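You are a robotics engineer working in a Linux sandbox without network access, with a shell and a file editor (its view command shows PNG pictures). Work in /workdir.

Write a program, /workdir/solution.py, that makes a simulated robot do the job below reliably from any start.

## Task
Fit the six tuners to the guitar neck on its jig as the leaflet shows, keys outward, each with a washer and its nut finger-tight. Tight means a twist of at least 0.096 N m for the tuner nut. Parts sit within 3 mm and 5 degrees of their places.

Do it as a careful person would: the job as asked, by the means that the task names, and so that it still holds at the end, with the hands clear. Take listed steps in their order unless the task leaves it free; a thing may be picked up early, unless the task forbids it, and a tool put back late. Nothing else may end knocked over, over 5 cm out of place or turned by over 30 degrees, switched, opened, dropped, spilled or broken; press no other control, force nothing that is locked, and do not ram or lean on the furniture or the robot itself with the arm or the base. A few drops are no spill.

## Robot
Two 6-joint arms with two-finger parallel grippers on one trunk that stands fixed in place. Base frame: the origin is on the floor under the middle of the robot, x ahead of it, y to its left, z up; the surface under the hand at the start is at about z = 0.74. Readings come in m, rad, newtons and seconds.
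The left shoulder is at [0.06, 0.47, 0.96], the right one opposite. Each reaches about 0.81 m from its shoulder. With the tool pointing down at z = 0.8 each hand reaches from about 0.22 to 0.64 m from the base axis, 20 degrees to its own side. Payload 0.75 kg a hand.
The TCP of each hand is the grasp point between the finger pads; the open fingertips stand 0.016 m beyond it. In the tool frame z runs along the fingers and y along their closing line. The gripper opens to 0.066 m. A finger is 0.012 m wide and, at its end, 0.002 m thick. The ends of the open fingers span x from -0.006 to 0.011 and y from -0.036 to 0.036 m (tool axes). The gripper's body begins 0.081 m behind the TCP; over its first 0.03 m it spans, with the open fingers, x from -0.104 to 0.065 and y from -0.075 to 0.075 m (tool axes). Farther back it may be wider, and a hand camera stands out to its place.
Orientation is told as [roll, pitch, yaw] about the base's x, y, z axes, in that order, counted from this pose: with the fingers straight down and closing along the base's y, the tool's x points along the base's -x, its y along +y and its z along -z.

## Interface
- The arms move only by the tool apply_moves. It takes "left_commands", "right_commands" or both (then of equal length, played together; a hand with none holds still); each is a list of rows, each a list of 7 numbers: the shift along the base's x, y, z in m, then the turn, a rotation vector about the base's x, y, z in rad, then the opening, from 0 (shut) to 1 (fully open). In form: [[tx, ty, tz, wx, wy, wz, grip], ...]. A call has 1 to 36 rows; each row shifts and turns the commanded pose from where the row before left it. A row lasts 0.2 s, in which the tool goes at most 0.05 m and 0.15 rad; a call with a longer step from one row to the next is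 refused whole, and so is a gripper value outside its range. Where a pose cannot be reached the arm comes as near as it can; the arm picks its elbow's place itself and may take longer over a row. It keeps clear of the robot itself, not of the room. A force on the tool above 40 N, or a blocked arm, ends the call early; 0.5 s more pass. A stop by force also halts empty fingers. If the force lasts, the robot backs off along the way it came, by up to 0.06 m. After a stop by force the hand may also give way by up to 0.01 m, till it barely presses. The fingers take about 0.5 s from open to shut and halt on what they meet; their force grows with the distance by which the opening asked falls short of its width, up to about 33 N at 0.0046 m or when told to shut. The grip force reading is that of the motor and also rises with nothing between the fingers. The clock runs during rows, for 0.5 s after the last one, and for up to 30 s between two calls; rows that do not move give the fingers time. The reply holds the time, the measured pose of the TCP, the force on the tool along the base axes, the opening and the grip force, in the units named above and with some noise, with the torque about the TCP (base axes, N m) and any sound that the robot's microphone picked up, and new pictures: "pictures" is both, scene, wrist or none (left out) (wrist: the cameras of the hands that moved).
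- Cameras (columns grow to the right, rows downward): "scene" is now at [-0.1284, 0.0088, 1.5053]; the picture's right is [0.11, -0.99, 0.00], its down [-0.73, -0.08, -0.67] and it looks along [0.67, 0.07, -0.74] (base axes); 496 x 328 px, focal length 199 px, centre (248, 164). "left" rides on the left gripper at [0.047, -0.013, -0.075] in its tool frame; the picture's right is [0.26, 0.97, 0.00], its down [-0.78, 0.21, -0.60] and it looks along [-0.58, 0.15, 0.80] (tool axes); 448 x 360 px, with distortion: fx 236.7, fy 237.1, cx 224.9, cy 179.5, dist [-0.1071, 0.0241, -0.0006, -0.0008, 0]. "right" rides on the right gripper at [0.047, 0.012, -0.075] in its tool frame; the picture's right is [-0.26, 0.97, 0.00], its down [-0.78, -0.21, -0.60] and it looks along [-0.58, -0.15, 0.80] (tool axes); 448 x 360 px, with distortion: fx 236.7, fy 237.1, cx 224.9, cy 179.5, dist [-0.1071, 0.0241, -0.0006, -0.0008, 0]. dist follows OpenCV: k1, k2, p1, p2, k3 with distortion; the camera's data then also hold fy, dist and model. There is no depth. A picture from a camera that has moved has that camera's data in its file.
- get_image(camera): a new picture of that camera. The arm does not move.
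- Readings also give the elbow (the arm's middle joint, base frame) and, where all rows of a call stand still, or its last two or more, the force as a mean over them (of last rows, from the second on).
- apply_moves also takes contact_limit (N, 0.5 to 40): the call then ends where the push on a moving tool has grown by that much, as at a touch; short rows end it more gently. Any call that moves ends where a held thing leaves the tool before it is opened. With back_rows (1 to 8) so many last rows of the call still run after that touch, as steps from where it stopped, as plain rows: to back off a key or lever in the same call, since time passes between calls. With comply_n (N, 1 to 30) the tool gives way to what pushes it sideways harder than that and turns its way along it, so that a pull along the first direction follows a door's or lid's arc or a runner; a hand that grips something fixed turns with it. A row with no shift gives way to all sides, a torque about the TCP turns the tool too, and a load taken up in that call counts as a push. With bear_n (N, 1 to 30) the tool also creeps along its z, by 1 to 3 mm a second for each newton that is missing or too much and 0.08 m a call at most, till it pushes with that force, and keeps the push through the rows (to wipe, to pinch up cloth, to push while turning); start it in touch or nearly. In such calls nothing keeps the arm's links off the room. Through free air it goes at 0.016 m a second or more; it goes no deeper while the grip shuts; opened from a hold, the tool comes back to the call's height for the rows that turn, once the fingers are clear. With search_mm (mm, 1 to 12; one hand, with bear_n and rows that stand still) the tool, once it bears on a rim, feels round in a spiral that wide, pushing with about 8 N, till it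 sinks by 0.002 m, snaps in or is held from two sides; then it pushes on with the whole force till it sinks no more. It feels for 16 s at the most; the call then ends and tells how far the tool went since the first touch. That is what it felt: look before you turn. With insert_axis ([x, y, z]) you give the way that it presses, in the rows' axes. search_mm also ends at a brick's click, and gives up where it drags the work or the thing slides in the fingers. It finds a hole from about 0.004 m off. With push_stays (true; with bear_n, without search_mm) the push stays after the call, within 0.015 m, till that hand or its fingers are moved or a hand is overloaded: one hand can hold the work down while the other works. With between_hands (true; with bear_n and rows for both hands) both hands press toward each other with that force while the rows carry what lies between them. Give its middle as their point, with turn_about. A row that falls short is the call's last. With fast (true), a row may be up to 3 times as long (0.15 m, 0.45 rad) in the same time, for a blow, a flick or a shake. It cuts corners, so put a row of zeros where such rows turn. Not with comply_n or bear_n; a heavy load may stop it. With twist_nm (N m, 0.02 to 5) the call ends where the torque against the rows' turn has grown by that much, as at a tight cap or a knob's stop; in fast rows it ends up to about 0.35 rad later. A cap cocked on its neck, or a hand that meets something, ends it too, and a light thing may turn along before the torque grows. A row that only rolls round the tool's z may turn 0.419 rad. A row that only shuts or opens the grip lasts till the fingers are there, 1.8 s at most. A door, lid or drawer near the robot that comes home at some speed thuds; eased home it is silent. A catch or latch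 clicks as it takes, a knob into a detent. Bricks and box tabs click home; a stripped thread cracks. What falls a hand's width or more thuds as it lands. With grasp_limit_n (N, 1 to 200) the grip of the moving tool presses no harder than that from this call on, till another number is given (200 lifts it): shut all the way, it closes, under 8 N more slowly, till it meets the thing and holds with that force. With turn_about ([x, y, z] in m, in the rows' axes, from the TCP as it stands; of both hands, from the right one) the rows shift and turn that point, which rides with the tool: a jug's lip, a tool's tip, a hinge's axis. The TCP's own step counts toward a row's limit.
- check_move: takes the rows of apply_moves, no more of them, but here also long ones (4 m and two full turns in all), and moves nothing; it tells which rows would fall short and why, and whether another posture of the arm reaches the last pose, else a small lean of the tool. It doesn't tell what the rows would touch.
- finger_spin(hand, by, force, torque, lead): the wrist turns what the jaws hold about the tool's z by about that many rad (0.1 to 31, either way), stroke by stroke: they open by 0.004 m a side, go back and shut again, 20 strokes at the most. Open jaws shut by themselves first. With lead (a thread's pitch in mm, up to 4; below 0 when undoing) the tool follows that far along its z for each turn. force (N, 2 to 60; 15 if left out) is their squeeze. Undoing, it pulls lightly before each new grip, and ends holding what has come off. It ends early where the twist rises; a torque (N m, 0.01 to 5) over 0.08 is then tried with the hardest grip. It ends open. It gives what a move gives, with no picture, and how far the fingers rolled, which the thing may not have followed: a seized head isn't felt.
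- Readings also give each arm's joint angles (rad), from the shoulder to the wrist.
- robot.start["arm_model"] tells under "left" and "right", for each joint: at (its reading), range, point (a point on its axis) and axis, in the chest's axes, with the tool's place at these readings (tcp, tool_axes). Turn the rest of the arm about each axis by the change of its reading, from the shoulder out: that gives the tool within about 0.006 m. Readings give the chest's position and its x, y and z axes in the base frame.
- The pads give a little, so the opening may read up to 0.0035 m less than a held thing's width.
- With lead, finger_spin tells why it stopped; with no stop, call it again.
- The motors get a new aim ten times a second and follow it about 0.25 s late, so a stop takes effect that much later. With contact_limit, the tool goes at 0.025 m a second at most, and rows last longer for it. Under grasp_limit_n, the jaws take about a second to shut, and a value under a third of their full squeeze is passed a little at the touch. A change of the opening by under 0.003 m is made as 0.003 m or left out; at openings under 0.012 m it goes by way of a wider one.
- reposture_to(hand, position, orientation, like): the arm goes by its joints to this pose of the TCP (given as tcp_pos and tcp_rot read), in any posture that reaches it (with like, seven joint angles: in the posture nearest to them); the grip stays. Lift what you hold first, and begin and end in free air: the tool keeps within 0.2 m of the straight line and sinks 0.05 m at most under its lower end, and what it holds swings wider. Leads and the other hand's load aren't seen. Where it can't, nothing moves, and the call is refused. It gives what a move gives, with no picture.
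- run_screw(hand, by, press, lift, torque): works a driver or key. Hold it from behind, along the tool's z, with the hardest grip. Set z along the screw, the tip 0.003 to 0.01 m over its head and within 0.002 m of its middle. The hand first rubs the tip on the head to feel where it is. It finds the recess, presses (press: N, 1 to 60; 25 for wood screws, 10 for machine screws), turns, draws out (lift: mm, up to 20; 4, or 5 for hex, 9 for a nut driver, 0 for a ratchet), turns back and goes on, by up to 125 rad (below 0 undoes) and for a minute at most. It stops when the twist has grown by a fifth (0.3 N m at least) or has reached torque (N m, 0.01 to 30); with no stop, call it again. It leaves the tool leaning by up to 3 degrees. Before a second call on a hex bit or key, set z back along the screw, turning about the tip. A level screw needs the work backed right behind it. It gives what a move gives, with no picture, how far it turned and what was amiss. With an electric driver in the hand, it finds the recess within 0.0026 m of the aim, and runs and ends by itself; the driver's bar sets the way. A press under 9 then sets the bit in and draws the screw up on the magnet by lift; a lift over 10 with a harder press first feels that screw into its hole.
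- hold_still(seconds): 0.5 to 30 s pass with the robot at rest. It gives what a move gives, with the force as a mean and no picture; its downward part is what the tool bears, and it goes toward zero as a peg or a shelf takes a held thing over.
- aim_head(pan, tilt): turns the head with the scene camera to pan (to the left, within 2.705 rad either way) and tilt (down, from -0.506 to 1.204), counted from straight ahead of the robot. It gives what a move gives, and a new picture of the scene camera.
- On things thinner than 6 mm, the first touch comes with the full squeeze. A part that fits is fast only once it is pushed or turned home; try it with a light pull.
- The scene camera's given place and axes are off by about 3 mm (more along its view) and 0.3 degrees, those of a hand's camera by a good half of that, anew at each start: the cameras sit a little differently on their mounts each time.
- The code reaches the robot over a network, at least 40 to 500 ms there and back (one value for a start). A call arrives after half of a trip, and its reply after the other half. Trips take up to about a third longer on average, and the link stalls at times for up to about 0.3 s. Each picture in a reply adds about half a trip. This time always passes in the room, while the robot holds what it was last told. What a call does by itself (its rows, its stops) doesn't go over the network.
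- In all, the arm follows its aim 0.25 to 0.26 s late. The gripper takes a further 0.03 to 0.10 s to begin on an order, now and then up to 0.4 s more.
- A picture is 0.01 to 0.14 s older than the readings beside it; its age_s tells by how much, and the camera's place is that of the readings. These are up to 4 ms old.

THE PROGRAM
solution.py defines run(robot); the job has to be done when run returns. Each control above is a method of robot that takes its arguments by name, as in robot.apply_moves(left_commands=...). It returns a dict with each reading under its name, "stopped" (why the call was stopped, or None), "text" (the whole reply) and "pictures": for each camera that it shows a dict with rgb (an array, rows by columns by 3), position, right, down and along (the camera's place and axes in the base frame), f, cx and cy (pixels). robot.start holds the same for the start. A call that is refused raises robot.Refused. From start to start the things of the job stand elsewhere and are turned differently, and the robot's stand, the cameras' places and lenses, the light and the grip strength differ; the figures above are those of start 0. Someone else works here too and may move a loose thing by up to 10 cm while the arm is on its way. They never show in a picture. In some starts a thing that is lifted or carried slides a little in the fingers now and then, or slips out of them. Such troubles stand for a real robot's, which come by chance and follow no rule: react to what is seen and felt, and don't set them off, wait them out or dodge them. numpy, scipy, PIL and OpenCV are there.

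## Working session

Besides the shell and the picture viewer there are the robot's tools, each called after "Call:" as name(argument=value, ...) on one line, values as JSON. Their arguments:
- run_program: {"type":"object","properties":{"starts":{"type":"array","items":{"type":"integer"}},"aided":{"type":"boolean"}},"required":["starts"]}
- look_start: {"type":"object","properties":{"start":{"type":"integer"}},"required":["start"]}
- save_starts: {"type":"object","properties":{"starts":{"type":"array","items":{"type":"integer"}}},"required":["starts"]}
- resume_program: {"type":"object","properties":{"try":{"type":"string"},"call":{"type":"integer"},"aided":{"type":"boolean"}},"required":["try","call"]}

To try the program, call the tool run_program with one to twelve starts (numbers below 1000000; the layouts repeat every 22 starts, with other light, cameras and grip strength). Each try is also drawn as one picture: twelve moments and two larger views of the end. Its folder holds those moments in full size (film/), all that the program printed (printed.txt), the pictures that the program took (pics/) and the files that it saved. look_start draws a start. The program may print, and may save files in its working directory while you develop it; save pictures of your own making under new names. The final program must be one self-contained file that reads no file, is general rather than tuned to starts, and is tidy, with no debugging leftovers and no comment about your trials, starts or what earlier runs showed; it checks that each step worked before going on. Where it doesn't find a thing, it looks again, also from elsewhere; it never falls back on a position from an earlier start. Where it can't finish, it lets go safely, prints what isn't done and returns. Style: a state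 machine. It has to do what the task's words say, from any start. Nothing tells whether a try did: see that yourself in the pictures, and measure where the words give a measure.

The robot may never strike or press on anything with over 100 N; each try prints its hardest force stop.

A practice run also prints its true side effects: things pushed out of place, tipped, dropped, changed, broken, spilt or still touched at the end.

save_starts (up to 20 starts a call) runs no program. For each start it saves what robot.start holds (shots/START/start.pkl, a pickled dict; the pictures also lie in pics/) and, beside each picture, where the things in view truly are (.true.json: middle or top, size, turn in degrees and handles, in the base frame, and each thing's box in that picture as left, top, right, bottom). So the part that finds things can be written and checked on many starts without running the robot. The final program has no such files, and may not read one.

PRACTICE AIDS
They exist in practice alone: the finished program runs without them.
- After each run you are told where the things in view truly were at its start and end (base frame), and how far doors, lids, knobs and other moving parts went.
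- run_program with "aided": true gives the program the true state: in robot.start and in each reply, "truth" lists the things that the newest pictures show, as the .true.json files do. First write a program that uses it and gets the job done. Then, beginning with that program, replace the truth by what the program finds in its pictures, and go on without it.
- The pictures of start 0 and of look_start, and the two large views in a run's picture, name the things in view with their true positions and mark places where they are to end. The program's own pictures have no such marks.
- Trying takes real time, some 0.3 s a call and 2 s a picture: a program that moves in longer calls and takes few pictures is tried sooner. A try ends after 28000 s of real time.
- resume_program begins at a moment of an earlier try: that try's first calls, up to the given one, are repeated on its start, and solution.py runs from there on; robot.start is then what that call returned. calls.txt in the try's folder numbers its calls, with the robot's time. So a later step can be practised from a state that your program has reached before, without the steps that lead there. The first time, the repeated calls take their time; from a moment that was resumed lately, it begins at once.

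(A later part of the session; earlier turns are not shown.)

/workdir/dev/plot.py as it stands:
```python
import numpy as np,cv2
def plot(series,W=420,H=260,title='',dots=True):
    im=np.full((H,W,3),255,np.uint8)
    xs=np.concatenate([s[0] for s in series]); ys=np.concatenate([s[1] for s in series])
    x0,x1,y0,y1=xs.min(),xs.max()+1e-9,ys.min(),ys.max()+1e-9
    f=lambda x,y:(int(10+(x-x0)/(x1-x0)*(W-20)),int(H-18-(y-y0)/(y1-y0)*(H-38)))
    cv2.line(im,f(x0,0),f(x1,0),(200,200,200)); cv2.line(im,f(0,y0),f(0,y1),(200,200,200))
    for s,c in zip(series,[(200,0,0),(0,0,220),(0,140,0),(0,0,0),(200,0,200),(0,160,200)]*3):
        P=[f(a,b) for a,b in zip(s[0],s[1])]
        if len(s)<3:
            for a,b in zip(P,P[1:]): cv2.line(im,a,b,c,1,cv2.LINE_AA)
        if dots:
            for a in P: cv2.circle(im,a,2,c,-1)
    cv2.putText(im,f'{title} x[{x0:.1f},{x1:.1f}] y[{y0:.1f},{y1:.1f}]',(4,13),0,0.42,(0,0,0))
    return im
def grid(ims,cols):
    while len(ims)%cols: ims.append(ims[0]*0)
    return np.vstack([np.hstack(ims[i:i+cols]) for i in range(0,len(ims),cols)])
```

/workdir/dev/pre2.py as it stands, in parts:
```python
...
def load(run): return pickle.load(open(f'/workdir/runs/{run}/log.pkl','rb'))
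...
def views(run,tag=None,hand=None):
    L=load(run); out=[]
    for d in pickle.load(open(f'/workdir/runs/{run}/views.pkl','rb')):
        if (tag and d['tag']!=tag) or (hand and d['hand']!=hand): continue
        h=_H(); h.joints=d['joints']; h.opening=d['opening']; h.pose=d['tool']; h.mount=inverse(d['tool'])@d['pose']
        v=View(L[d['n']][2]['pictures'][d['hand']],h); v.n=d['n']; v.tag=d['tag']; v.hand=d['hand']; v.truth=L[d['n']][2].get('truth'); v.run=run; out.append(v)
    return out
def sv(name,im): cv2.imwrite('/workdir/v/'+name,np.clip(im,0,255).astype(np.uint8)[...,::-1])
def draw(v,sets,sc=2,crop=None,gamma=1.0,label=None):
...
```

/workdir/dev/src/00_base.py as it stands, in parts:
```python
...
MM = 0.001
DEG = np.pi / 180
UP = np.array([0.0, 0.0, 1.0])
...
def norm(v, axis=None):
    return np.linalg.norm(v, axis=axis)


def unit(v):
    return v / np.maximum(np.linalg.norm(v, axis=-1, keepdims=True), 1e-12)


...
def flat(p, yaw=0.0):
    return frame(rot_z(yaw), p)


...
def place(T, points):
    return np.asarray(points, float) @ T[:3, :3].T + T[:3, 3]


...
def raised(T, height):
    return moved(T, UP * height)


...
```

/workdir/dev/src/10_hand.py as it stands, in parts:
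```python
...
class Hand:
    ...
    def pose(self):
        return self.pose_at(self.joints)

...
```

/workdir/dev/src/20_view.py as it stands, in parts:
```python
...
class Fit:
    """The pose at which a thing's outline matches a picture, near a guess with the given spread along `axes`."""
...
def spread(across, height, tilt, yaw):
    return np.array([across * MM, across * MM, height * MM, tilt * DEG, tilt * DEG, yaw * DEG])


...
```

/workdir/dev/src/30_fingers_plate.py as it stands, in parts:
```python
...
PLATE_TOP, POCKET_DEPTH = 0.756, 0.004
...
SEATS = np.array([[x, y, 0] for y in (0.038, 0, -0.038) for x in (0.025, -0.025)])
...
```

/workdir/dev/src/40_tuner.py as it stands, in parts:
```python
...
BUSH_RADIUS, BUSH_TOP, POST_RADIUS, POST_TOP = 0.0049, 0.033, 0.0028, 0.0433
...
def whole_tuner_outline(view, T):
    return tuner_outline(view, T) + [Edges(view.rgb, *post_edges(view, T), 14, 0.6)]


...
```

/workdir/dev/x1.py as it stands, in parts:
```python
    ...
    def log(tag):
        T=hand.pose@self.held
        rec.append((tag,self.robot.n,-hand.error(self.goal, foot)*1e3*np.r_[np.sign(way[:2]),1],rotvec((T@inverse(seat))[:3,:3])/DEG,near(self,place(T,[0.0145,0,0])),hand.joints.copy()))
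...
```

```bash
cd /workdir/dev; cat > x1a.py <<'E'
import pickle,sys,glob,numpy as np
f=lambda v:','.join('%.1f'%x for x in v)
for d in sorted(glob.glob('/workdir/runs/%s_*'%sys.argv[1])):
    try: R=pickle.load(open(d+'/rec.pkl','rb'))
    except: continue
    print('#',d[-7:])
    for r in R[:int(sys.argv[2])]:
        g={x[0]:x for x in r['rec']}; t=lambda x:'t%.0f y%.0f f%.0f'%x[4][:3]
        print(r['hand'][0],r['seat'],r['par'][:3],*[f(g[k][2]) for k in sys.argv[3].split(',')],t(r['rec'][-2]),'| up',f(g['upright'][2]),t(g['upright']),sep=' ')
E
python3 x1a.py 050 9 pre,push0,push1,push2,push3,push7
```

```text
# _start0
r 0 (4.5, 1.3, 0.9) -8.3,-6.7,7.0 -5.4,-3.8,0.5 -3.6,-2.4,0.3 -5.9,2.1,0.5 -0.8,0.9,-0.7 1.3,5.7,-0.6 t17 y90 f752 | up 2.4,6.6,-1.4 t13 y91 f752
r 0 (4.5, 2.0, 1.3) -6.2,-6.1,4.6 -4.9,-4.7,0.9 -2.9,-3.2,0.5 -6.5,1.7,1.4 -0.4,0.5,-0.4 2.7,7.6,0.7 t28 y90 f752 | up 3.3,8.5,0.9 t23 y90 f753
r 0 (6, 1.3, 0.9) -5.0,-6.1,2.8 -3.9,-5.2,2.7 -2.2,-4.0,2.4 -5.5,3.4,3.1 -0.3,1.2,2.2 1.6,7.7,3.0 t33 y89 f752 | up 2.6,9.8,3.0 t31 y87 f753
r 0 (4.5, 1.3, 0.6) 37.9,37.5,11.6 39.8,39.2,2.1 39.8,39.1,2.0 39.7,39.2,2.0 40.4,39.3,1.9 40.6,39.2,2.0 t16 y90 f753 | up 52.5,48.5,-0.0 t33 y90 f751
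r 0 (4.5, 1.3, 0.9) 38.1,31.4,6.9 40.7,33.7,2.6 42.8,35.5,1.2 37.6,43.7,2.6 47.1,34.4,1.6 52.1,39.2,-0.2 t40 y93 f751 | up 53.7,50.6,1.9 t36 y90 f754
r 0 (4.5, 2.0, 1.3) 104.0,103.5,6.0 106.5,106.4,3.6 109.5,109.1,1.6 102.3,123.2,0.6 114.8,114.4,-1.9 129.9,123.2,-9.7 t11 y90 f745 | up 132.2,123.0,-9.8 t5 y89 f746
r 0 (4.5, 1.3, 0.9) -6.6,-5.3,2.9 -4.1,-4.0,-0.9 -2.4,-2.8,-1.0 -2.3,0.3,-1.6 -0.9,1.4,-3.5 2.5,8.9,-0.1 t23 y90 f753 | up 3.6,11.4,1.6 t20 y88 f755
r 0 (4.5, 2.0, 1.3) -6.3,-5.4,1.3 -4.2,-4.3,1.1 -1.0,-2.1,-0.4 -1.3,2.3,-1.0 -0.2,3.1,-0.4 3.6,12.8,0.2 t40 y89 f752 | up 3.9,13.6,0.7 t35 y87 f753
r 0 (6, 1.3, 0.9) 26.2,25.8,2.5 26.5,26.1,2.5 27.7,27.3,2.6 19.3,40.4,2.5 25.8,36.9,2.6 19.4,56.6,2.6 t22 y89 f755 | up 30.5,70.0,1.2 t14 y87 f756
# start10
l 0 (4.5, 1.3, 0.9) -6.8,-6.9,5.1 -3.1,-3.8,0.3 -1.7,-2.1,0.1 1.4,-2.8,-0.1 0.3,2.0,-1.1 1.0,1.8,-2.4 t7 y90 f752 | up 1.2,2.1,-4.0 t0 y90 f752
l 0 (4.5, 2.0, 1.3) -5.3,-6.3,3.8 -2.4,-3.3,2.0 0.8,-0.1,-0.2 1.1,0.4,-0.4 1.1,2.1,-0.5 -2.2,13.8,1.3 t9 y92 f756 | up 1.5,15.7,0.9 t3 y92 f756
l 0 (6, 1.3, 0.9) -7.9,-7.8,7.2 -3.4,-4.7,2.4 -0.8,-2.5,-1.0 0.7,-2.5,-0.8 0.3,1.3,-2.3 0.4,1.6,-3.1 t10 y89 f752 | up 0.6,1.8,-5.1 t1 y90 f752
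l 1 (4.5, 2.0, 1.3) -7.8,-8.9,7.4 -3.9,-6.1,3.0 -1.7,-3.9,0.5 1.5,-4.6,0.5 1.0,-0.9,-1.1 1.9,-0.8,-1.9 t8 y-91 f749 | up 1.9,-0.8,-0.2 t2 y-90 f754
l 1 (6, 1.3, 0.9) -7.4,-7.9,5.8 -5.5,-5.5,3.5 -4.3,-3.5,3.2 -0.5,-4.8,3.4 0.2,-0.4,0.3 1.1,-0.5,0.9 t11 y-92 f751 | up 2.6,-1.6,6.3 t5 y-91 f759
l 1 (4.5, 1.3, 0.6) -6.8,-8.1,5.9 -5.1,-6.1,3.1 -4.2,-5.8,3.0 -3.7,-5.6,2.9 -3.3,-5.3,2.8 0.5,-2.4,0.3 t9 y-90 f753 | up 0.9,-0.7,1.8 t6 y-89 f754
l 1 (4.5, 1.3, 0.9) -6.4,-5.8,5.0 -5.4,-4.9,3.8 -5.2,-4.8,3.7 -2.4,-7.3,3.8 -2.2,-7.0,3.7 8.2,-9.1,3.6 t9 y-90 f756 | up 10.0,-9.6,5.9 t6 y-89 f758
l 1 (4.5, 2.0, 1.3) -6.9,-7.2,5.9 -5.1,-4.3,3.6 -4.1,-2.3,3.5 0.9,-2.1,2.8 1.3,0.2,3.0 15.1,0.6,3.5 t8 y-90 f756 | up 18.5,1.0,7.0 t6 y-90 f759
l 1 (6, 1.3, 0.9) -8.4,-7.7,6.8 -5.9,-5.2,3.5 -5.7,-5.1,3.5 -5.0,-5.4,3.7 -4.7,-4.3,3.4 0.9,-0.8,-0.4 t10 y-90 f751 | up 0.8,-0.5,1.2 t5 y-90 f753
# start11
r 0 (4.5, 1.3, 0.9) -8.1,-7.3,7.3 -5.0,-2.9,-0.9 -4.0,-1.1,-2.7 -4.1,0.1,-2.4 0.5,-1.0,-3.2 0.9,0.6,-5.4 t6 y90 f752 | up 1.4,1.3,-6.5 t0 y90 f752
r 0 (4.5, 2.0, 1.3) -5.8,-6.8,5.0 -3.8,-3.6,2.0 -1.2,0.6,-1.6 -8.2,9.7,-0.6 7.0,2.3,-0.6 22.7,9.8,-0.8 t8 y89 f756 | up 24.6,13.3,-2.2 t1 y89 f756
r 0 (6, 1.3, 0.9) -5.8,-7.4,5.8 -2.7,-3.5,-1.2 -1.5,-1.8,-2.3 -2.7,0.7,-2.2 0.8,0.6,-3.5 0.9,2.5,-3.0 t15 y91 f752 | up 1.8,3.3,-5.1 t9 y91 f752
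r 0 (4.5, 1.3, 0.6) -6.9,-7.8,8.6 -4.0,-3.6,-0.7 -3.1,-2.0,-1.6 -3.2,-1.2,-1.5 0.9,-3.1,-2.0 0.9,0.3,-4.4 t8 y90 f752 | up 1.6,1.0,-5.5 t3 y90 f752
r 1 (4.5, 2.0, 1.3) -6.0,-6.9,5.6 -3.6,-2.9,-0.8 -3.3,-2.4,-0.6 -3.2,-2.0,-0.6 -2.1,-1.3,-1.2 0.9,-0.4,-4.3 t5 y-90 f749 | up 0.9,-0.1,-5.5 t1 y-91 f752
r 1 (6, 1.3, 0.9) -8.6,-8.0,7.5 -6.2,-3.9,3.5 -3.0,0.1,-0.9 -2.2,1.6,-0.1 0.2,1.9,-0.6 19.5,4.9,0.2 t14 y-96 f753 | up 22.2,6.8,-0.1 t7 y-97 f756
r 1 (4.5, 1.3, 0.6) -7.0,-7.1,6.3 -3.8,-2.5,-1.2 -2.9,-0.7,-1.2 -2.6,-0.3,-1.0 1.2,-0.5,-1.9 0.8,0.5,-3.1 t8 y-90 f749 | up 1.2,0.8,-4.9 t2 y-90 f752
r 2 (6, 1.3, 0.9) -7.6,-7.1,5.7 -4.1,-2.9,-1.5 -3.1,-1.5,-1.8 -2.6,-1.7,-1.3 0.0,-1.2,-2.2 -0.5,0.0,-2.9 t12 y89 f752 | up 0.4,0.4,-5.3 t5 y90 f751
r 2 (4.5, 1.3, 0.6) -6.7,-5.7,3.9 -4.3,-2.6,-1.2 -3.0,-0.9,-1.7 -2.3,-0.3,-1.1 0.0,-0.3,-2.0 -0.2,2.0,-0.4 t11 y87 f755 | up 2.7,3.4,-1.1 t6 y87 f754
# start13
l 0 (4.5, 1.3, 0.9) -2.1,-5.3,0.5 -2.4,-4.8,0.5 -2.0,-4.3,0.5 1.6,-8.0,0.4 -3.9,0.6,0.5 -0.0,0.6,0.4 t6 y88 f755 | up 0.4,1.1,0.2 t1 y89 f756
l 0 (4.5, 2.0, 1.3) -6.5,-5.6,2.5 -3.9,-4.0,0.3 -0.7,-1.6,0.2 2.5,-3.4,0.2 2.6,0.8,-0.1 7.6,6.0,2.6 t23 y83 f754 | up 6.8,12.0,3.0 t18 y86 f755
l 0 (6, 1.3, 0.9) -6.4,-6.0,1.8 -5.3,-5.7,1.7 -3.6,-4.3,1.4 2.6,-9.2,1.7 -3.0,0.6,1.4 2.6,0.8,0.1 t16 y88 f752 | up 5.4,3.7,-0.3 t17 y88 f752
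l 0 (4.5, 1.3, 0.6) -7.6,-6.2,9.5 -6.7,-4.7,4.7 -5.4,-4.0,4.5 -1.5,-5.5,3.5 -1.1,-2.2,3.5 1.7,3.1,3.1 t23 y87 f751 | up 3.7,3.1,2.3 t18 y88 f752
l 0 (4.5, 1.3, 0.9) -5.0,-6.1,4.5 -4.1,-5.3,4.1 -2.9,-4.4,3.8 -1.2,-4.1,3.1 -3.1,1.8,3.8 3.8,3.5,3.0 t22 y88 f751 | up 4.9,4.2,2.5 t20 y88 f752
l 0 (4.5, 2.0, 1.3) -5.9,-4.2,6.6 -6.9,-4.7,6.2 -6.9,-4.7,6.2 -1.3,-9.9,6.1 -8.3,-2.3,6.6 -6.5,-2.7,6.1 t25 y87 f753 | up -14.6,7.2,8.2 t24 y88 f755
l 0 (6, 1.3, 0.9) -7.3,-7.5,9.1 -5.8,-7.2,6.0 -5.3,-6.9,5.4 -4.7,-6.9,5.4 -4.7,-6.5,5.7 -2.9,0.6,4.7 t30 y83 f751 | up 5.4,4.1,4.1 t24 y85 f752
l 0 (4.5, 1.3, 0.9) -7.5,-6.9,7.2 -4.2,-6.4,0.7 -2.9,-5.5,0.7 2.2,-10.0,0.9 -3.7,1.1,0.9 2.7,3.2,-1.1 t9 y90 f752 | up 3.2,3.7,-2.7 t4 y90 f752
l 0 (4.5, 2.0, 1.3) -7.2,-5.6,4.3 -5.1,-4.0,1.5 -2.6,-2.5,1.4 2.6,-5.3,1.5 1.3,2.1,1.8 5.4,16.2,1.1 t36 y86 f753 | up 6.0,16.6,0.5 t32 y89 f753
# start19
l 0 (4.5, 1.3, 0.9) -6.3,-8.2,6.7 -2.5,-4.3,-1.1 -0.1,-2.2,-2.3 1.2,-1.6,-4.0 1.5,-1.1,-4.5 3.2,-1.1,-3.9 t11 y89 f752 | up 3.7,-0.5,-5.0 t6 y91 f752
l 0 (4.5, 2.0, 1.3) -5.2,-7.1,4.2 -2.4,-4.4,1.8 0.9,-1.3,0.3 3.7,-1.1,1.0 4.8,0.1,1.4 13.5,2.1,3.7 t38 y87 f755 | up 15.4,5.4,3.8 t32 y90 f755
l 0 (6, 1.3, 0.9) -7.0,-6.4,5.7 -6.0,-5.5,4.1 -4.6,-3.6,3.3 1.8,-5.0,0.7 0.0,0.4,0.3 11.1,1.0,0.3 t39 y88 f751 | up 11.3,0.9,-0.1 t31 y90 f751
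l 0 (4.5, 1.3, 0.6) -5.1,-6.8,4.8 -2.1,-4.1,1.8 0.6,-0.8,0.0 5.9,-2.2,-0.0 6.7,0.9,-0.0 12.7,1.4,2.0 t39 y89 f753 | up 15.2,2.2,3.7 t32 y90 f755
l 0 (4.5, 1.3, 0.9) -6.1,-6.4,4.0 -3.9,-4.8,2.7 -1.7,-2.3,1.0 4.1,-4.3,0.7 2.5,0.9,-0.0 12.0,1.6,1.7 t38 y89 f753 | up 12.9,1.4,2.6 t33 y90 f754
l 0 (4.5, 2.0, 1.3) -6.8,-7.3,5.4 -4.9,-5.8,3.3 -1.7,-3.9,0.9 5.1,-6.4,1.2 2.9,1.0,-0.1 13.3,1.1,0.4 t41 y87 f752 | up 13.1,1.2,-0.1 t36 y88 f752
l 0 (6, 1.3, 0.9) -6.7,-5.1,4.0 -5.1,-4.2,3.5 -2.8,-2.6,2.7 7.6,-7.7,0.7 4.9,0.7,-0.6 13.9,1.5,1.1 t44 y87 f753 | up 15.4,1.7,2.9 t37 y89 f755
l 0 (4.5, 1.3, 0.9) -6.4,-7.7,5.8 -2.2,-3.2,-1.4 1.2,-1.4,-3.2 1.9,-1.7,-3.4 2.3,-1.1,-3.4 5.3,-0.3,-2.8 t17 y88 f752 | up 6.4,0.3,-3.4 t13 y89 f752
l 0 (4.5, 2.0, 1.3) -4.4,-4.4,1.3 -2.9,-2.8,-0.5 -1.3,-1.1,-0.6 2.1,-1.7,-1.9 2.0,-1.4,-1.9 5.1,-0.2,-1.0 t19 y87 f752 | up 5.7,0.1,-1.2 t13 y89 f753
# _start2
l 0 (4.5, 1.3, 0.9) -8.4,-7.8,7.2 -5.3,-6.0,2.8 -3.3,-3.2,-1.8 -3.0,-3.0,-1.7 -3.3,2.0,-2.2 -3.4,2.5,-3.2 t10 y89 f752 | up -3.5,2.3,-4.5 t6 y91 f750
l 0 (4.5, 2.0, 1.3) -8.5,-6.6,3.2 -5.9,-5.3,1.2 -2.0,-4.2,0.3 -2.3,-3.3,0.5 -7.3,15.1,3.0 -8.2,56.8,0.5 t7 y90 f755 | up -8.5,62.4,-2.3 t1 y90 f754
l 0 (6, 1.3, 0.9) -8.8,-8.5,6.1 -5.3,-6.7,1.7 -3.3,-5.3,-1.4 -3.3,-5.1,-1.4 -3.8,2.1,-2.3 -3.7,2.7,-2.4 t13 y89 f752 | up -3.8,2.7,-3.8 t7 y91 f750
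l 1 (4.5, 2.0, 1.3) -7.4,-8.1,6.4 -3.5,-4.0,0.9 -2.5,-2.5,0.3 0.0,-3.0,-1.3 -0.6,-2.4,-2.0 -0.3,-2.2,-2.3 t6 y-91 f749 | up -0.6,-2.0,-3.8 t1 y-91 f752
l 1 (6, 1.3, 0.9) -7.5,-6.9,5.6 -4.3,-3.4,0.8 -3.4,-2.8,0.9 -0.4,-3.0,-0.0 -0.2,-2.7,-1.2 -0.2,-2.4,-1.0 t10 y-91 f748 | up 0.4,-2.1,-2.7 t1 y-90 f752
l 1 (4.5, 1.3, 0.6) -8.6,-9.3,6.4 -4.9,-5.5,0.8 -4.6,-4.8,0.9 -2.6,-4.8,0.6 -0.4,-2.4,-1.3 -0.3,-2.6,-2.0 t7 y-91 f749 | up -0.2,-2.5,-3.8 t1 y-90 f752
r 2 (6, 1.3, 0.9) -6.6,-5.3,3.9 -4.7,-4.6,0.5 -3.9,-3.8,0.4 -6.8,-0.6,0.8 0.4,-2.9,0.5 2.0,4.7,1.6 t21 y90 f753 | up 3.8,7.2,2.5 t14 y90 f756
r 2 (6, 1.3, 0.9) -4.0,-7.0,5.7 -3.0,-5.1,1.5 -1.4,-2.9,1.1 -2.1,-0.2,0.8 1.5,-1.0,-0.3 2.8,3.1,0.9 t18 y90 f752 | up 3.5,4.4,2.5 t10 y90 f755
r 2 (6, 1.3, 0.9) -5.7,-7.0,6.6 -3.5,-5.5,3.3 -2.1,-3.8,2.7 -6.3,2.5,0.6 6.7,-3.9,0.6 27.5,-6.7,1.1 t9 y92 f756 | up 31.7,-6.2,-1.0 t0 y91 f756
```

```bash
cd /workdir/dev; cat > x1b.py <<'E'
from pre2 import *
for d in sorted(glob.glob('/workdir/runs/%s_*'%sys.argv[1])):
    R=pickle.load(open(d+'/rec.pkl','rb')); L=pickle.load(open(d+'/log.pkl','rb'))
    out={}
    for r in R:
        for tag,n,p,rv,t,q in r['rec']:
            if not t[0]<14: continue
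            # height of the post top tells the height of the axis
            z=(t[3]-756)-43.3*np.cos(t[0]*DEG)-2.8*np.sin(t[0]*DEG)
            out.setdefault((r['hand'][0],r['seat']),{}).setdefault('free' if tag in('start','pre') else 'up' if tag=='upright' else 'push',[]).append(p[2]-z)
    print(d[-7:],*['%s%d: '%k+' '.join('%s %.1f±%.1f'%(a,np.mean(b),np.std(b)) for a,b in v.items()) for k,v in out.items()],sep='\n   ')
    if d.endswith('11'): print([t for t in L[R[0]['rec'][0][1]][2]['truth'] if t['name']=='tuner'][:2])
E
python3 x1b.py 050
```

```text
_start0
   r0: free -4.2±1.3 push -4.6±1.0 up -4.2±2.1
start10
   l0: free -4.2±1.2 push -4.5±1.3 up -0.7±0.9
   l1: free 0.3±1.2 push -0.1±1.3 up -0.2±0.9
   r2: free -5.4±0.6 push -5.6±0.8 up -3.0±1.7
start11
   r0: free -6.2±1.2 push -6.2±1.1 up -3.2±1.5
   r1: free -2.3±0.6 push -2.3±0.6 up -2.2±1.2
   r2: free -6.2±0.8 push -6.5±0.8 up -4.3±0.8
   r4: free -4.5±0.6 push -4.7±0.8 up -1.9±0.2
   r3: free -9.3±6.4 push -9.3±6.4 up -8.7±7.1
[{'name': 'tuner', 'centre': [0.44, 0.012, 0.791], 'size': [0.022, 0.049, 0.043], 'yaw': 90.0, 'tilt': 5, 'foot_top_z': [0.767, 0.814]}, {'name': 'tuner', 'centre': [0.551, -0.128, 0.762], 'size': [0.022, 0.049, 0.043], 'yaw': -134.0, 'tilt': 0, 'foot_top_z': [0.74, 0.783]}]
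start13
   l0: free -2.8±1.6 push -3.4±1.7 up -2.1±1.9
start19
   l0: free -4.5±1.3 push -5.7±1.7 up -7.2±2.9
   r0: free -3.0±0.3 push -3.2±0.8
_start2
   l0: free -4.2±0.6 push -4.6±0.7 up -1.9±0.7
   l1: free -0.4±0.4 push -0.8±0.2 up 0.6±0.0
   r2: free -4.9±0.4 push -5.6±0.6 up -2.5±1.8
```

```bash
cd /workdir/dev; cat > x1c.py <<'E'
from pre2 import *
for d in sorted(glob.glob('/workdir/runs/%s_*'%sys.argv[1])):
    R=pickle.load(open(d+'/rec.pkl','rb')); print('#',d[-7:])
    for r in R[:4]:
        print(r['hand'][0],r['seat'],r['par'][:4],' | '.join('%.1f,%.1f,%.1f %.0f/%.0f'%(*p,t[0],norm(rv[:2])) for tag,n,p,rv,t,q in r['rec'][2:9]))
E
python3 x1c.py 050; grep -h "^plan" ../runs/050_*/out.txt | cut -c1-90
```

```text
# _start0
r 0 (4.5, 1.3, 0.9, 1.2) -8.3,-6.7,7.0 5/4 | -5.4,-3.8,0.5 5/4 | -3.6,-2.4,0.3 6/5 | -5.9,2.1,0.5 6/5 | -0.8,0.9,-0.7 5/5 | -0.4,2.3,-1.7 7/5 | -0.2,3.1,-1.3 9/6
r 0 (4.5, 2.0, 1.3, 1.5) -6.2,-6.1,4.6 10/5 | -4.9,-4.7,0.9 10/5 | -2.9,-3.2,0.5 11/6 | -6.5,1.7,1.4 11/6 | -0.4,0.5,-0.4 11/6 | -0.4,1.5,-0.9 12/7 | 0.7,3.3,-0.1 17/7
r 0 (6, 1.3, 0.9, 1.2) -5.0,-6.1,2.8 20/8 | -3.9,-5.2,2.7 21/9 | -2.2,-4.0,2.4 21/9 | -5.5,3.4,3.1 21/9 | -0.3,1.2,2.2 21/9 | -0.7,3.0,2.0 21/9 | 0.4,3.8,2.6 23/10
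r 0 (4.5, 1.3, 0.6, 2.0) 37.9,37.5,11.6 15/7 | 39.8,39.2,2.1 15/7 | 39.8,39.1,2.0 16/8 | 39.7,39.2,2.0 16/8 | 40.4,39.3,1.9 16/8 | 40.6,39.1,1.8 16/8 | 40.6,39.2,1.9 16/8
# start10
l 0 (4.5, 1.3, 0.9, 1.2) -6.8,-6.9,5.1 5/6 | -3.1,-3.8,0.3 5/5 | -1.7,-2.1,0.1 6/6 | 1.4,-2.8,-0.1 6/6 | 0.3,2.0,-1.1 6/6 | 1.0,1.5,-1.9 6/6 | 1.1,1.8,-2.2 6/7
l 0 (4.5, 2.0, 1.3, 1.5) -5.3,-6.3,3.8 7/6 | -2.4,-3.3,2.0 7/7 | 0.8,-0.1,-0.2 7/7 | 1.1,0.4,-0.4 8/7 | 1.1,2.1,-0.5 8/7 | 1.1,1.9,0.1 8/8 | 1.0,2.8,0.3 9/8
l 0 (6, 1.3, 0.9, 1.2) -7.9,-7.8,7.2 9/9 | -3.4,-4.7,2.4 8/9 | -0.8,-2.5,-1.0 9/9 | 0.7,-2.5,-0.8 9/10 | 0.3,1.3,-2.3 9/10 | 0.4,1.0,-2.9 10/10 | 0.2,1.4,-3.1 10/10
l 1 (4.5, 2.0, 1.3, 1.5) -7.8,-8.9,7.4 6/5 | -3.9,-6.1,3.0 5/5 | -1.7,-3.9,0.5 6/6 | 1.5,-4.6,0.5 6/6 | 1.0,-0.9,-1.1 7/6 | 1.6,-1.0,-0.2 7/7 | 1.4,-0.7,-1.3 8/7
# start11
r 0 (4.5, 1.3, 0.9, 1.2) -8.1,-7.3,7.3 4/5 | -5.0,-2.9,-0.9 4/4 | -4.0,-1.1,-2.7 5/5 | -4.1,0.1,-2.4 5/6 | 0.5,-1.0,-3.2 5/5 | 0.5,-0.2,-5.4 5/5 | 0.7,0.3,-5.6 5/6
r 0 (4.5, 2.0, 1.3, 1.5) -5.8,-6.8,5.0 7/6 | -3.8,-3.6,2.0 7/6 | -1.2,0.6,-1.6 7/6 | -8.2,9.7,-0.6 8/7 | 7.0,2.3,-0.6 8/7 | 0.6,12.4,-0.6 8/7 | 14.4,5.9,-0.9 8/7
r 0 (6, 1.3, 0.9, 1.2) -5.8,-7.4,5.8 10/9 | -2.7,-3.5,-1.2 9/9 | -1.5,-1.8,-2.3 10/9 | -2.7,0.7,-2.2 10/10 | 0.8,0.6,-3.5 10/10 | 0.8,0.7,-3.2 11/10 | 0.7,1.5,-3.3 12/10
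r 0 (4.5, 1.3, 0.6, 2.0) -6.9,-7.8,8.6 6/6 | -4.0,-3.6,-0.7 5/6 | -3.1,-2.0,-1.6 7/7 | -3.2,-1.2,-1.5 7/7 | 0.9,-3.1,-2.0 7/7 | 0.7,0.1,-3.5 7/7 | 0.9,0.1,-4.5 7/7
# start13
l 0 (4.5, 1.3, 0.9, 1.2) -2.1,-5.3,0.5 4/5 | -2.4,-4.8,0.5 5/5 | -2.0,-4.3,0.5 5/5 | 1.6,-8.0,0.4 5/5 | -3.9,0.6,0.5 5/5 | -0.1,-3.1,-0.0 5/5 | -3.1,0.5,0.3 5/6
l 0 (4.5, 2.0, 1.3, 1.5) -6.5,-5.6,2.5 6/6 | -3.9,-4.0,0.3 7/6 | -0.7,-1.6,0.2 7/7 | 2.5,-3.4,0.2 8/7 | 2.6,0.8,-0.1 8/7 | 4.1,2.2,0.7 12/7 | 5.1,3.5,1.7 16/8
l 0 (6, 1.3, 0.9, 1.2) -6.4,-6.0,1.8 13/8 | -5.3,-5.7,1.7 13/8 | -3.6,-4.3,1.4 13/8 | 2.6,-9.2,1.7 14/8 | -3.0,0.6,1.4 13/8 | 2.6,-3.0,0.5 13/8 | 1.9,0.5,-0.2 14/9
l 0 (4.5, 1.3, 0.6, 2.0) -7.6,-6.2,9.5 22/6 | -6.7,-4.7,4.7 22/6 | -5.4,-4.0,4.5 22/7 | -1.5,-5.5,3.5 22/7 | -1.1,-2.2,3.5 22/7 | 0.8,-2.9,2.9 23/7 | -0.2,0.2,2.9 23/7
# start19
l 0 (4.5, 1.3, 0.9, 1.2) -6.3,-8.2,6.7 5/5 | -2.5,-4.3,-1.1 4/5 | -0.1,-2.2,-2.3 5/5 | 1.2,-1.6,-4.0 6/6 | 1.5,-1.1,-4.5 7/6 | 2.3,-1.1,-3.7 8/6 | 2.5,-0.9,-4.0 9/6
l 0 (4.5, 2.0, 1.3, 1.5) -5.2,-7.1,4.2 12/6 | -2.4,-4.4,1.8 12/6 | 0.9,-1.3,0.3 13/7 | 3.7,-1.1,1.0 17/7 | 4.8,0.1,1.4 20/7 | 7.4,-0.2,2.1 25/8 | 8.9,0.9,2.5 29/8
l 0 (6, 1.3, 0.9, 1.2) -7.0,-6.4,5.7 38/8 | -6.0,-5.5,4.1 38/8 | -4.6,-3.6,3.3 38/8 | 1.8,-5.0,0.7 38/8 | 0.0,0.4,0.3 38/8 | 5.7,-2.3,0.0 39/8 | 5.9,0.9,-0.0 39/8
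l 0 (4.5, 1.3, 0.6, 2.0) -5.1,-6.8,4.8 37/6 | -2.1,-4.1,1.8 37/6 | 0.6,-0.8,0.0 37/7 | 5.9,-2.2,-0.0 38/7 | 6.7,0.9,-0.0 37/7 | 10.8,0.1,-0.1 38/7 | 11.2,1.1,0.1 38/8
# _start2
l 0 (4.5, 1.3, 0.9, 1.2) -8.4,-7.8,7.2 8/6 | -5.3,-6.0,2.8 8/6 | -3.3,-3.2,-1.8 8/7 | -3.0,-3.0,-1.7 9/7 | -3.3,2.0,-2.2 9/7 | -3.5,2.0,-3.4 9/7 | -3.3,2.5,-3.2 10/8
l 0 (4.5, 2.0, 1.3, 1.5) -8.5,-6.6,3.2 6/6 | -5.9,-5.3,1.2 6/6 | -2.0,-4.2,0.3 7/7 | -2.3,-3.3,0.5 8/8 | -7.3,15.1,3.0 7/7 | -0.6,16.2,1.3 7/7 | -8.7,34.8,1.0 7/7
l 0 (6, 1.3, 0.9, 1.2) -8.8,-8.5,6.1 11/9 | -5.3,-6.7,1.7 10/8 | -3.3,-5.3,-1.4 11/9 | -3.3,-5.1,-1.4 11/9 | -3.8,2.1,-2.3 11/9 | -4.0,2.0,-2.5 12/10 | -3.7,2.4,-2.3 13/10
l 1 (4.5, 2.0, 1.3, 1.5) -7.4,-8.1,6.4 6/6 | -3.5,-4.0,0.9 5/6 | -2.5,-2.5,0.3 7/7 | 0.0,-3.0,-1.3 7/7 | -0.6,-2.4,-2.0 6/7 | 0.2,-2.5,-2.0 7/7 | -0.2,-2.2,-2.1 6/7
plan right [ 511.52 -196.97] lean 30 az 240 cost 1.71 seat 0 spot None
plan right [ 397.59 -289.19] lean 30 az 240 cost 1.72 seat 0 spot None
plan right [ 394.33 -291.08] lean 30 az 240 cost 1.73 seat 0 spot None
plan left [496.33  87.84] lean 12 az 260 cost 0.87 seat 0 spot None
plan left [396.18 -63.3 ] lean -24 az 210 cost 1.72 seat 1 spot None
plan left [400.22 -64.05] lean -24 az 210 cost 1.75 seat 1 spot None
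plan left [402.37 -64.18] lean -24 az 210 cost 1.75 seat 1 spot None
plan right [ 246.51 -228.05] lean 30 az 250 cost 2.06 seat 2 spot None
plan right [ 344.24 -438.57] lean 12 az 260 cost 0.81 seat 0 spot None
plan right [ 370.89 -197.75] lean 12 az 100 cost 0.61 seat 1 spot None
plan right [ 562.22 -273.72] lean -12 az 100 cost 0.7 seat 2 spot None
plan right [ 344.95 -350.12] lean 0 az 130 cost 0.7 seat 4 spot None
plan right [ 570.52 -132.59] lean 12 az 100 cost 0.88 seat 3 spot None
plan right [ 692.5  -195.15] lean 38 az 80 cost 3.75 seat 3 spot None
plan left [451.49 129.41] lean 22 az 130 cost 1.62 seat 0 spot None
plan left [455.71 129.81] lean 22 az 130 cost 1.63 seat 0 spot None
plan left [437.51 131.85] lean 30 az 110 cost 2.25 seat 0 spot None
plan left [346.02 -92.96] lean 30 az 100 cost 2.32 seat 0 spot None
plan left [252.55 -46.36] lean 12 az 170 cost 1.12 seat 0 spot None
plan left [253.89 -49.38] lean 12 az 170 cost 1.13 seat 0 spot None
plan left [242.72 -61.56] lean 12 az 160 cost 1.31 seat 0 spot None
plan left [242.85 -62.27] lean 12 az 160 cost 1.32 seat 0 spot None
plan right [ 342.69 -302.55] lean 30 az 260 cost 1.75 seat 0 spot None
plan left [306.7  -80.71] lean -12 az 100 cost 1.07 seat 0 spot None
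plan left [379.   -59.06] lean -24 az 230 cost 1.22 seat 0 spot None
plan right [ 387.89 -162.53] lean 12 az 70 cost 0.4 seat 1 spot (array([300. , -62.5]), 2.
plan left [300.72 -62.06] lean -12 az 250 cost 0.66 seat 1 spot None
plan right [ 291.48 -199.73] lean 38 az 250 cost 3.07 seat 2 spot None
plan right [ 566.62 -230.54] lean 38 az 250 cost 3.17 seat 2 spot None
plan right [ 666.46 -131.75] lean 38 az 250 cost 3.46 seat 2 spot None
```

```bash
cd /workdir/dev; cat > x1d.py <<'E'
from pre2 import *
import re
ims=[]
for run,pick in (('049_start19',(0,3,4)),('049_start11',(0,1,5)),('049_start13',(0,)),('049_start10',(1,))):
    txt=open(f'/workdir/runs/{run}/out.txt').read(); V=views(run,'check_tuner')
    M=re.findall(r'== check_tuner \[(\d+)\]\ntruth (.*)',txt)
    for i in pick:
        n,tr=M[i]; n=int(n); name,hands,st=pickle.load(open(f'/workdir/runs/{run}/ck/{n}.pkl','rb')); plate=st['room'][2]['plate']; k=st['seat']
        v=[v for v in V if v.n>n][0]
        P=Fit(v,plate_outline,plate,spread(1,1,.1,.1),(4,3,2,1.5)); seat=P.pose@flat(SEATS[k]-UP*POCKET_DEPTH,0 if SEATS[k,0]>0 else np.pi)
        pts=np.vstack([e.points for e in whole_tuner_outline(v,seat)])
        ims.append(draw(v,[place(seat,pts)],3,(place(seat,[0.008,0,0.018]),65),0.8,tr[:8]))
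sv('t.png',np.vstack([np.hstack(ims[:4]),np.hstack(ims[4:])]))
E
python3 x1d.py
```

```text
(no output)
```

View /workdir/v/t.png

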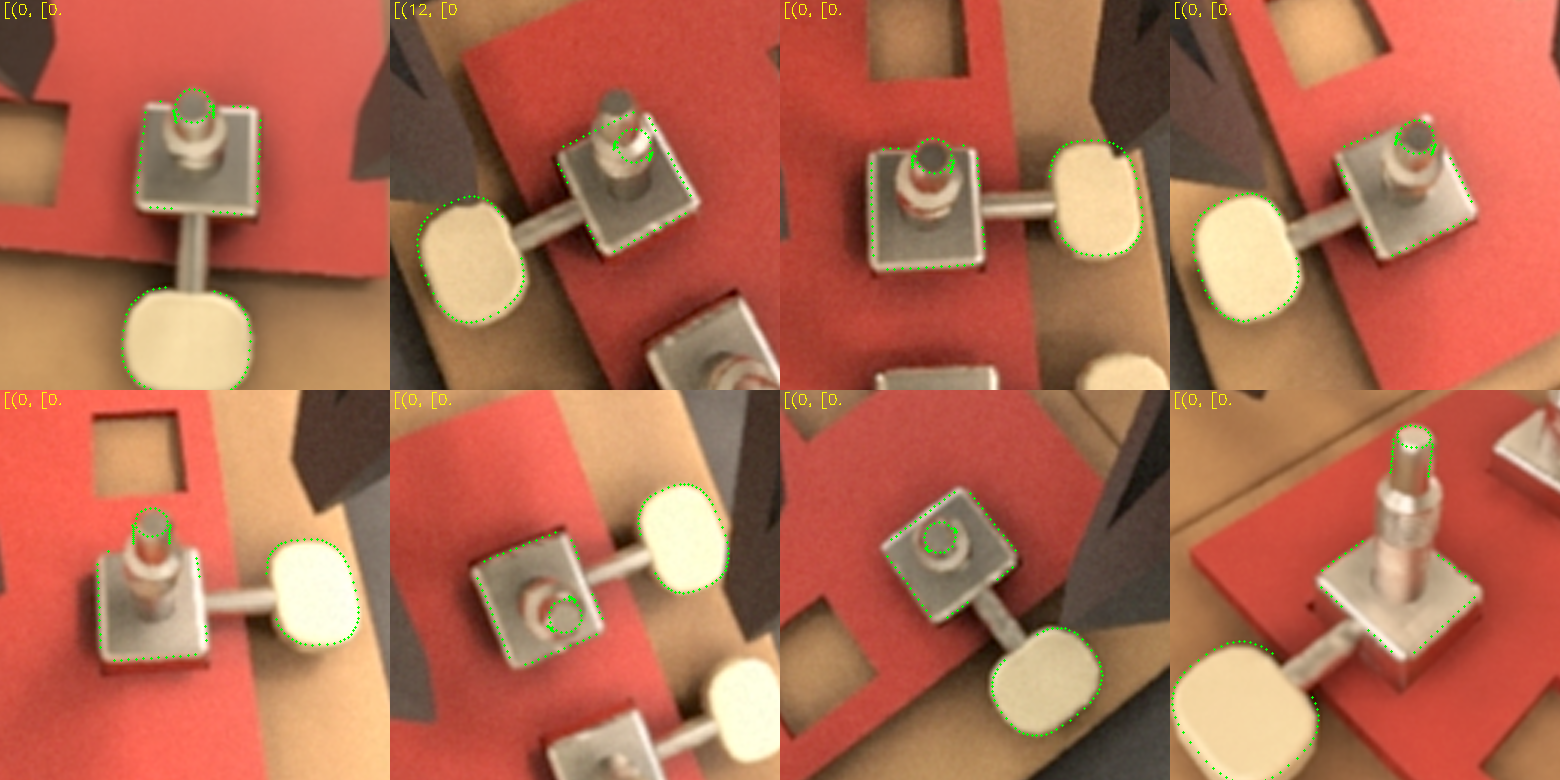

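```bash
cd /workdir/dev; cat > x1e.py <<'E'
from pre2 import *
import re,os
if not os.path.exists('checks.pkl'):
    out=[]
    for d in sorted(glob.glob('/workdir/runs/04[39]_*')+glob.glob('/workdir/runs/050_*')):
        run=os.path.basename(d); txt=open(d+'/out.txt').read(); M=re.findall(r'== check_tuner \[(\d+)\]\ntruth (.*)',txt)
        if not M: continue
        V=views(run,'check_tuner')
        for n,tr in M:
            n=int(n); name,hands,st=pickle.load(open(f'{d}/ck/{n}.pkl','rb')); plate=st['room'][2]['plate']; k=st['seat']
            v=[v for v in V if v.n>n][0]; v.truth=None
            P=Fit(v,plate_outline,plate,spread(1,1,.1,.1),(4,3,2,1.5)); seat=P.pose@flat(SEATS[k]-UP*POCKET_DEPTH,0 if SEATS[k,0]>0 else np.pi)
            out.append((v,seat,eval(tr)))
    pickle.dump(out,open('checks.pkl','wb'))
C=pickle.load(open('checks.pkl','rb')); print(len(C))
def find_post(view, T, reach=0.011):
    step=0.25*MM; half=reach+0.004
    plan=np.dstack([view.plan(c,raised(T,POST_TOP),(half,half),step) for c in cv2.split(np.sqrt(view.rgb))])
    plan=np.nan_to_num(plan).astype(np.float32)
    gx,gy=np.gradient(plan,axis=(0,1))
    x,y=np.mgrid[-14:15,-14:15]*step; r=np.hypot(x,y)
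    inner=(r<1.7*MM).astype(np.float32); slope=np.sqrt((gx**2+gy**2).sum(2))
    rough=cv2.matchTemplate(slope,inner/inner.sum(),cv2.TM_CCORR)
    rim=[]
    for a in np.arange(16)*np.pi/8:
        c,s=np.cos(a),np.sin(a); g=norm(gx*c+gy*s,2).astype(np.float32)
        k=np.exp(-((x-c*2.55*MM)**2+(y-s*2.55*MM)**2)/(2*(0.25*MM)**2)).astype(np.float32)
        rim.append(cv2.matchTemplate(g,k/k.sum(),cv2.TM_CCORR))
    score=np.mean(np.log(np.array(rim)+0.05),0)-np.log(rough+0.08)
    i=np.unravel_index(score.argmax(),score.shape); mid=(np.array(score.shape)-1)/2
    m=int(mid[0]); return (np.array(i)-mid)*step,score.max(),score[m-4:m+5,m-4:m+5].max()
if __name__=='__main__':
  ims=[]
  for v,seat,tr in C:
    d,s,s0=find_post(v,seat); 
    t=tr[0] if tr else (-1,[0,0]); ang=np.arccos(unit(v.eye-seat[:3,3])[2])/DEG
    good=t[0]<=1 and t[1][0]<=0.7525
    if not good or norm(d)>0.8*MM or s<0.8: print(v.run[-7:],v.n,t[0],t[1][0],'d',d*1e3,'score %.2f at seat %.2f'%(s,s0),'view %.0f'%ang)
  print(sum(1 for v,s,tr in C if tr and tr[0][0]<=1 and tr[0][1][0]<=0.7525),'good')
E
python3 x1e.py
```

```text
Traceback (most recent call last):
  File "/workdir/dev/x1e.py", line 8, in <module>
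    V=views(run,'check_tuner')
  File "/workdir/dev/pre2.py", line 9, in views
    L=load(run); out=[]
  File "/workdir/dev/pre2.py", line 6, in load
    def load(run): return pickle.load(open(f'/workdir/runs/{run}/log.pkl','rb'))
                                      ~~~~^^^^^^^^^^^^^^^^^^^^^^^^^^^^^^^^^^^^^
FileNotFoundError: [Errno 2] No such file or directory: '/workdir/runs/043_start11/log.pkl'
```

```bash
cd /workdir/dev; sed -i "s/        if not M: continue/        if not M or not os.path.exists(d+'\/log.pkl'): continue/" x1e.py; python3 x1e.py; df -h /workdir | tail -1; du -sh /workdir/runs
```

```text
115
_start0 111 0 0.752 d [6.   4.75] score 0.75 at seat 0.50 view 4
_start0 139 0 0.752 d [11.5 -8.5] score 0.74 at seat 0.64 view 5
_start0 378 15 0.746 d [ 5.25 -5.75] score 1.63 at seat 0.04 view 4
_start0 650 7 0.752 d [-0.75 11.  ] score 0.91 at seat -0.08 view 48
start10 277 0 0.752 d [8.75 7.25] score 0.97 at seat 0.90 view 42
start10 757 36 0.755 d [9.   0.75] score 0.86 at seat 0.05 view 5
start10 803 19 0.756 d [-4.25 -6.25] score 0.90 at seat 0.12 view 16
start10 883 -1 0 d [ 7.5  -6.75] score 0.93 at seat -0.03 view 4
start10 954 -1 0 d [-6. -7.] score 1.07 at seat -0.12 view 6
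start10 986 -1 0 d [-4.75 -2.25] score 0.85 at seat -0.46 view 6
start10 1026 -1 0 d [-5.5  -1.25] score 0.56 at seat -0.15 view 7
start10 1057 -1 0 d [ 5.5  -6.75] score 1.02 at seat 0.10 view 5
start10 1113 -1 0 d [-10.75  -9.25] score 0.85 at seat -0.28 view 5
start10 1137 -1 0 d [-6.  -3.5] score 0.74 at seat -0.49 view 5
start10 1161 -1 0 d [ 3.5  -8.75] score 0.44 at seat -0.42 view 6
start10 1204 -1 0 d [-6.5  -4.75] score 0.69 at seat -0.30 view 5
start13 354 -1 0 d [-2.5  10.75] score 0.59 at seat 0.34 view 3
start13 428 0 0.756 d [6.5  6.75] score 0.50 at seat -0.16 view 8
start13 489 -1 0 d [0.25 6.  ] score 0.54 at seat 0.09 view 6
start13 571 18 0.746 d [ 5.75 -3.75] score 1.37 at seat -0.14 view 6
start13 634 0 0.756 d [ 1.75 -4.75] score 1.34 at seat 0.34 view 15
_start2 244 19 0.746 d [4.25 0.75] score 1.10 at seat -0.90 view 25
_start2 269 11 0.747 d [ 3.5  -1.25] score 1.00 at seat -0.25 view 25
_start2 577 90 0.756 d [8.25 3.5 ] score 0.63 at seat 0.06 view 36
_start2 662 11 0.747 d [ 4.25 -1.5 ] score 1.01 at seat 0.46 view 27
_start2 688 11 0.747 d [-0.5 -0.5] score 1.10 at seat 1.10 view 21
_start2 726 11 0.747 d [ 5.   -0.75] score 1.10 at seat 0.67 view 18
_start2 2055 0 0.756 d [9.25 1.25] score 1.38 at seat 0.96 view 25
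_start2 2081 17 0.747 d [0.   0.25] score 1.21 at seat 1.21 view 26
_start2 2103 -1 0 d [-1.    0.75] score 1.03 at seat 1.03 view 27
_start2 2123 -1 0 d [-1.25 -0.25] score 0.85 at seat 0.80 view 26
_start2 2140 -1 0 d [-2.    1.75] score 0.96 at seat 0.20 view 26
_start2 2166 -1 0 d [-1.5  0.5] score 0.94 at seat 0.89 view 26
_start2 2188 -1 0 d [-1.75  0.75] score 1.00 at seat 0.65 view 27
_start2 2217 -1 0 d [ 6.   11.25] score 0.90 at seat 0.70 view 27
_start2 2233 -1 0 d [-2.5  2. ] score 0.99 at seat 0.65 view 27
_start2 2272 -1 0 d [-1.25  0.25] score 1.01 at seat 0.96 view 27
_start2 2302 -1 0 d [-1.5   0.25] score 0.85 at seat 0.70 view 27
_start2 2350 -1 0 d [-2.  1.] score 1.09 at seat 0.07 view 27
_start2 2374 -1 0 d [-1.   -0.25] score 0.94 at seat 0.94 view 26
_start2 2401 -1 0 d [-1.75  0.5 ] score 0.99 at seat 0.74 view 26
_start3 123 0 0.752 d [-0.75 -0.75] score 1.28 at seat 1.28 view 5
_start3 334 13 0.752 d [-7.5  -0.75] score 0.81 at seat -0.18 view 33
_start3 405 10 0.753 d [4.25 8.25] score 0.94 at seat 0.32 view 28
_start3 429 0 0.752 d [1.25 9.5 ] score 1.19 at seat 0.86 view 12
_start4 131 0 0.752 d [0.5 9.5] score 0.85 at seat 0.61 view 11
_start4 442 21 0.746 d [-8.75  0.5 ] score 1.82 at seat -0.05 view 11
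_start4 478 0 0.752 d [ 0.75 -7.  ] score 1.03 at seat 0.79 view 5
_start4 499 0 0.752 d [0.   9.25] score 0.91 at seat 0.82 view 10
_start5 369 16 0.748 d [4.75 5.5 ] score 1.31 at seat 0.01 view 8
_start5 843 -1 0 d [-0.75 11.25] score 1.15 at seat 0.19 view 2
_start5 961 0 0.756 d [3.25 3.  ] score 1.10 at seat -0.25 view 5
_start5 1001 13 0.752 d [ 7.  -5.5] score 0.75 at seat -0.35 view 5
_start6 248 0 0.752 d [ 9.5 -0.5] score 0.61 at seat 0.52 view 17
_start9 102 0 0.752 d [ 0.25 11.  ] score 0.63 at seat 0.37 view 11
_start9 1035 90 0.756 d [ 8. -8.] score 0.44 at seat -0.09 view 53
_start9 1058 90 0.756 d [ 9.5  -1.75] score 0.64 at seat -0.25 view 33
_start0 120 0 0.752 d [6.   3.25] score 0.63 at seat 0.60 view 5
_start0 403 0 0.752 d [0.5  0.75] score 1.17 at seat 1.17 view 35
start10 107 0 0.752 d [ 7.25 11.  ] score 0.65 at seat 0.61 view 11
start10 262 0 0.752 d [6.25 3.  ] score 0.56 at seat 0.46 view 5
start11 74 0 0.752 d [8.   0.25] score 0.58 at seat 0.54 view 11
start11 181 0 0.752 d [ 9.   -9.25] score 0.75 at seat 0.69 view 20
start11 346 0 0.752 d [  8.  -11.5] score 0.66 at seat 0.51 view 13
start13 256 0 0.752 d [-0.5  0. ] score 0.68 at seat 0.68 view 5
start19 101 0 0.752 d [10.75  5.75] score 1.06 at seat 0.63 view 11
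start19 168 0 0.752 d [0.5  0.75] score 0.72 at seat 0.72 view 5
start19 359 12 0.752 d [-1.25  8.25] score 0.84 at seat -0.48 view 8
start19 391 0 0.752 d [  8.5 -11. ] score 0.82 at seat 0.53 view 11
_start2 310 0 0.752 d [1. 0.] score 1.43 at seat 1.43 view 10
_start0 235 -1 0 d [-11.5 -11.5] score -0.47 at seat -0.47 view 47
start10 114 0 0.752 d [ 7.75 11.25] score 0.73 at seat 0.59 view 11
start11 187 0 0.752 d [ 9.5 -6.5] score 0.75 at seat 0.58 view 15
start11 408 -1 0 d [ 0.25 -1.5 ] score 1.03 at seat -0.14 view 16
start11 499 -1 0 d [ 2.5  -2.75] score 1.85 at seat 0.75 view 12
_start2 132 0 0.752 d [10.25  7.  ] score 0.71 at seat 0.43 view 51
64 good
/dev/vda        252G  6.5G   75G   8% /
4.6G	/workdir/runs
```

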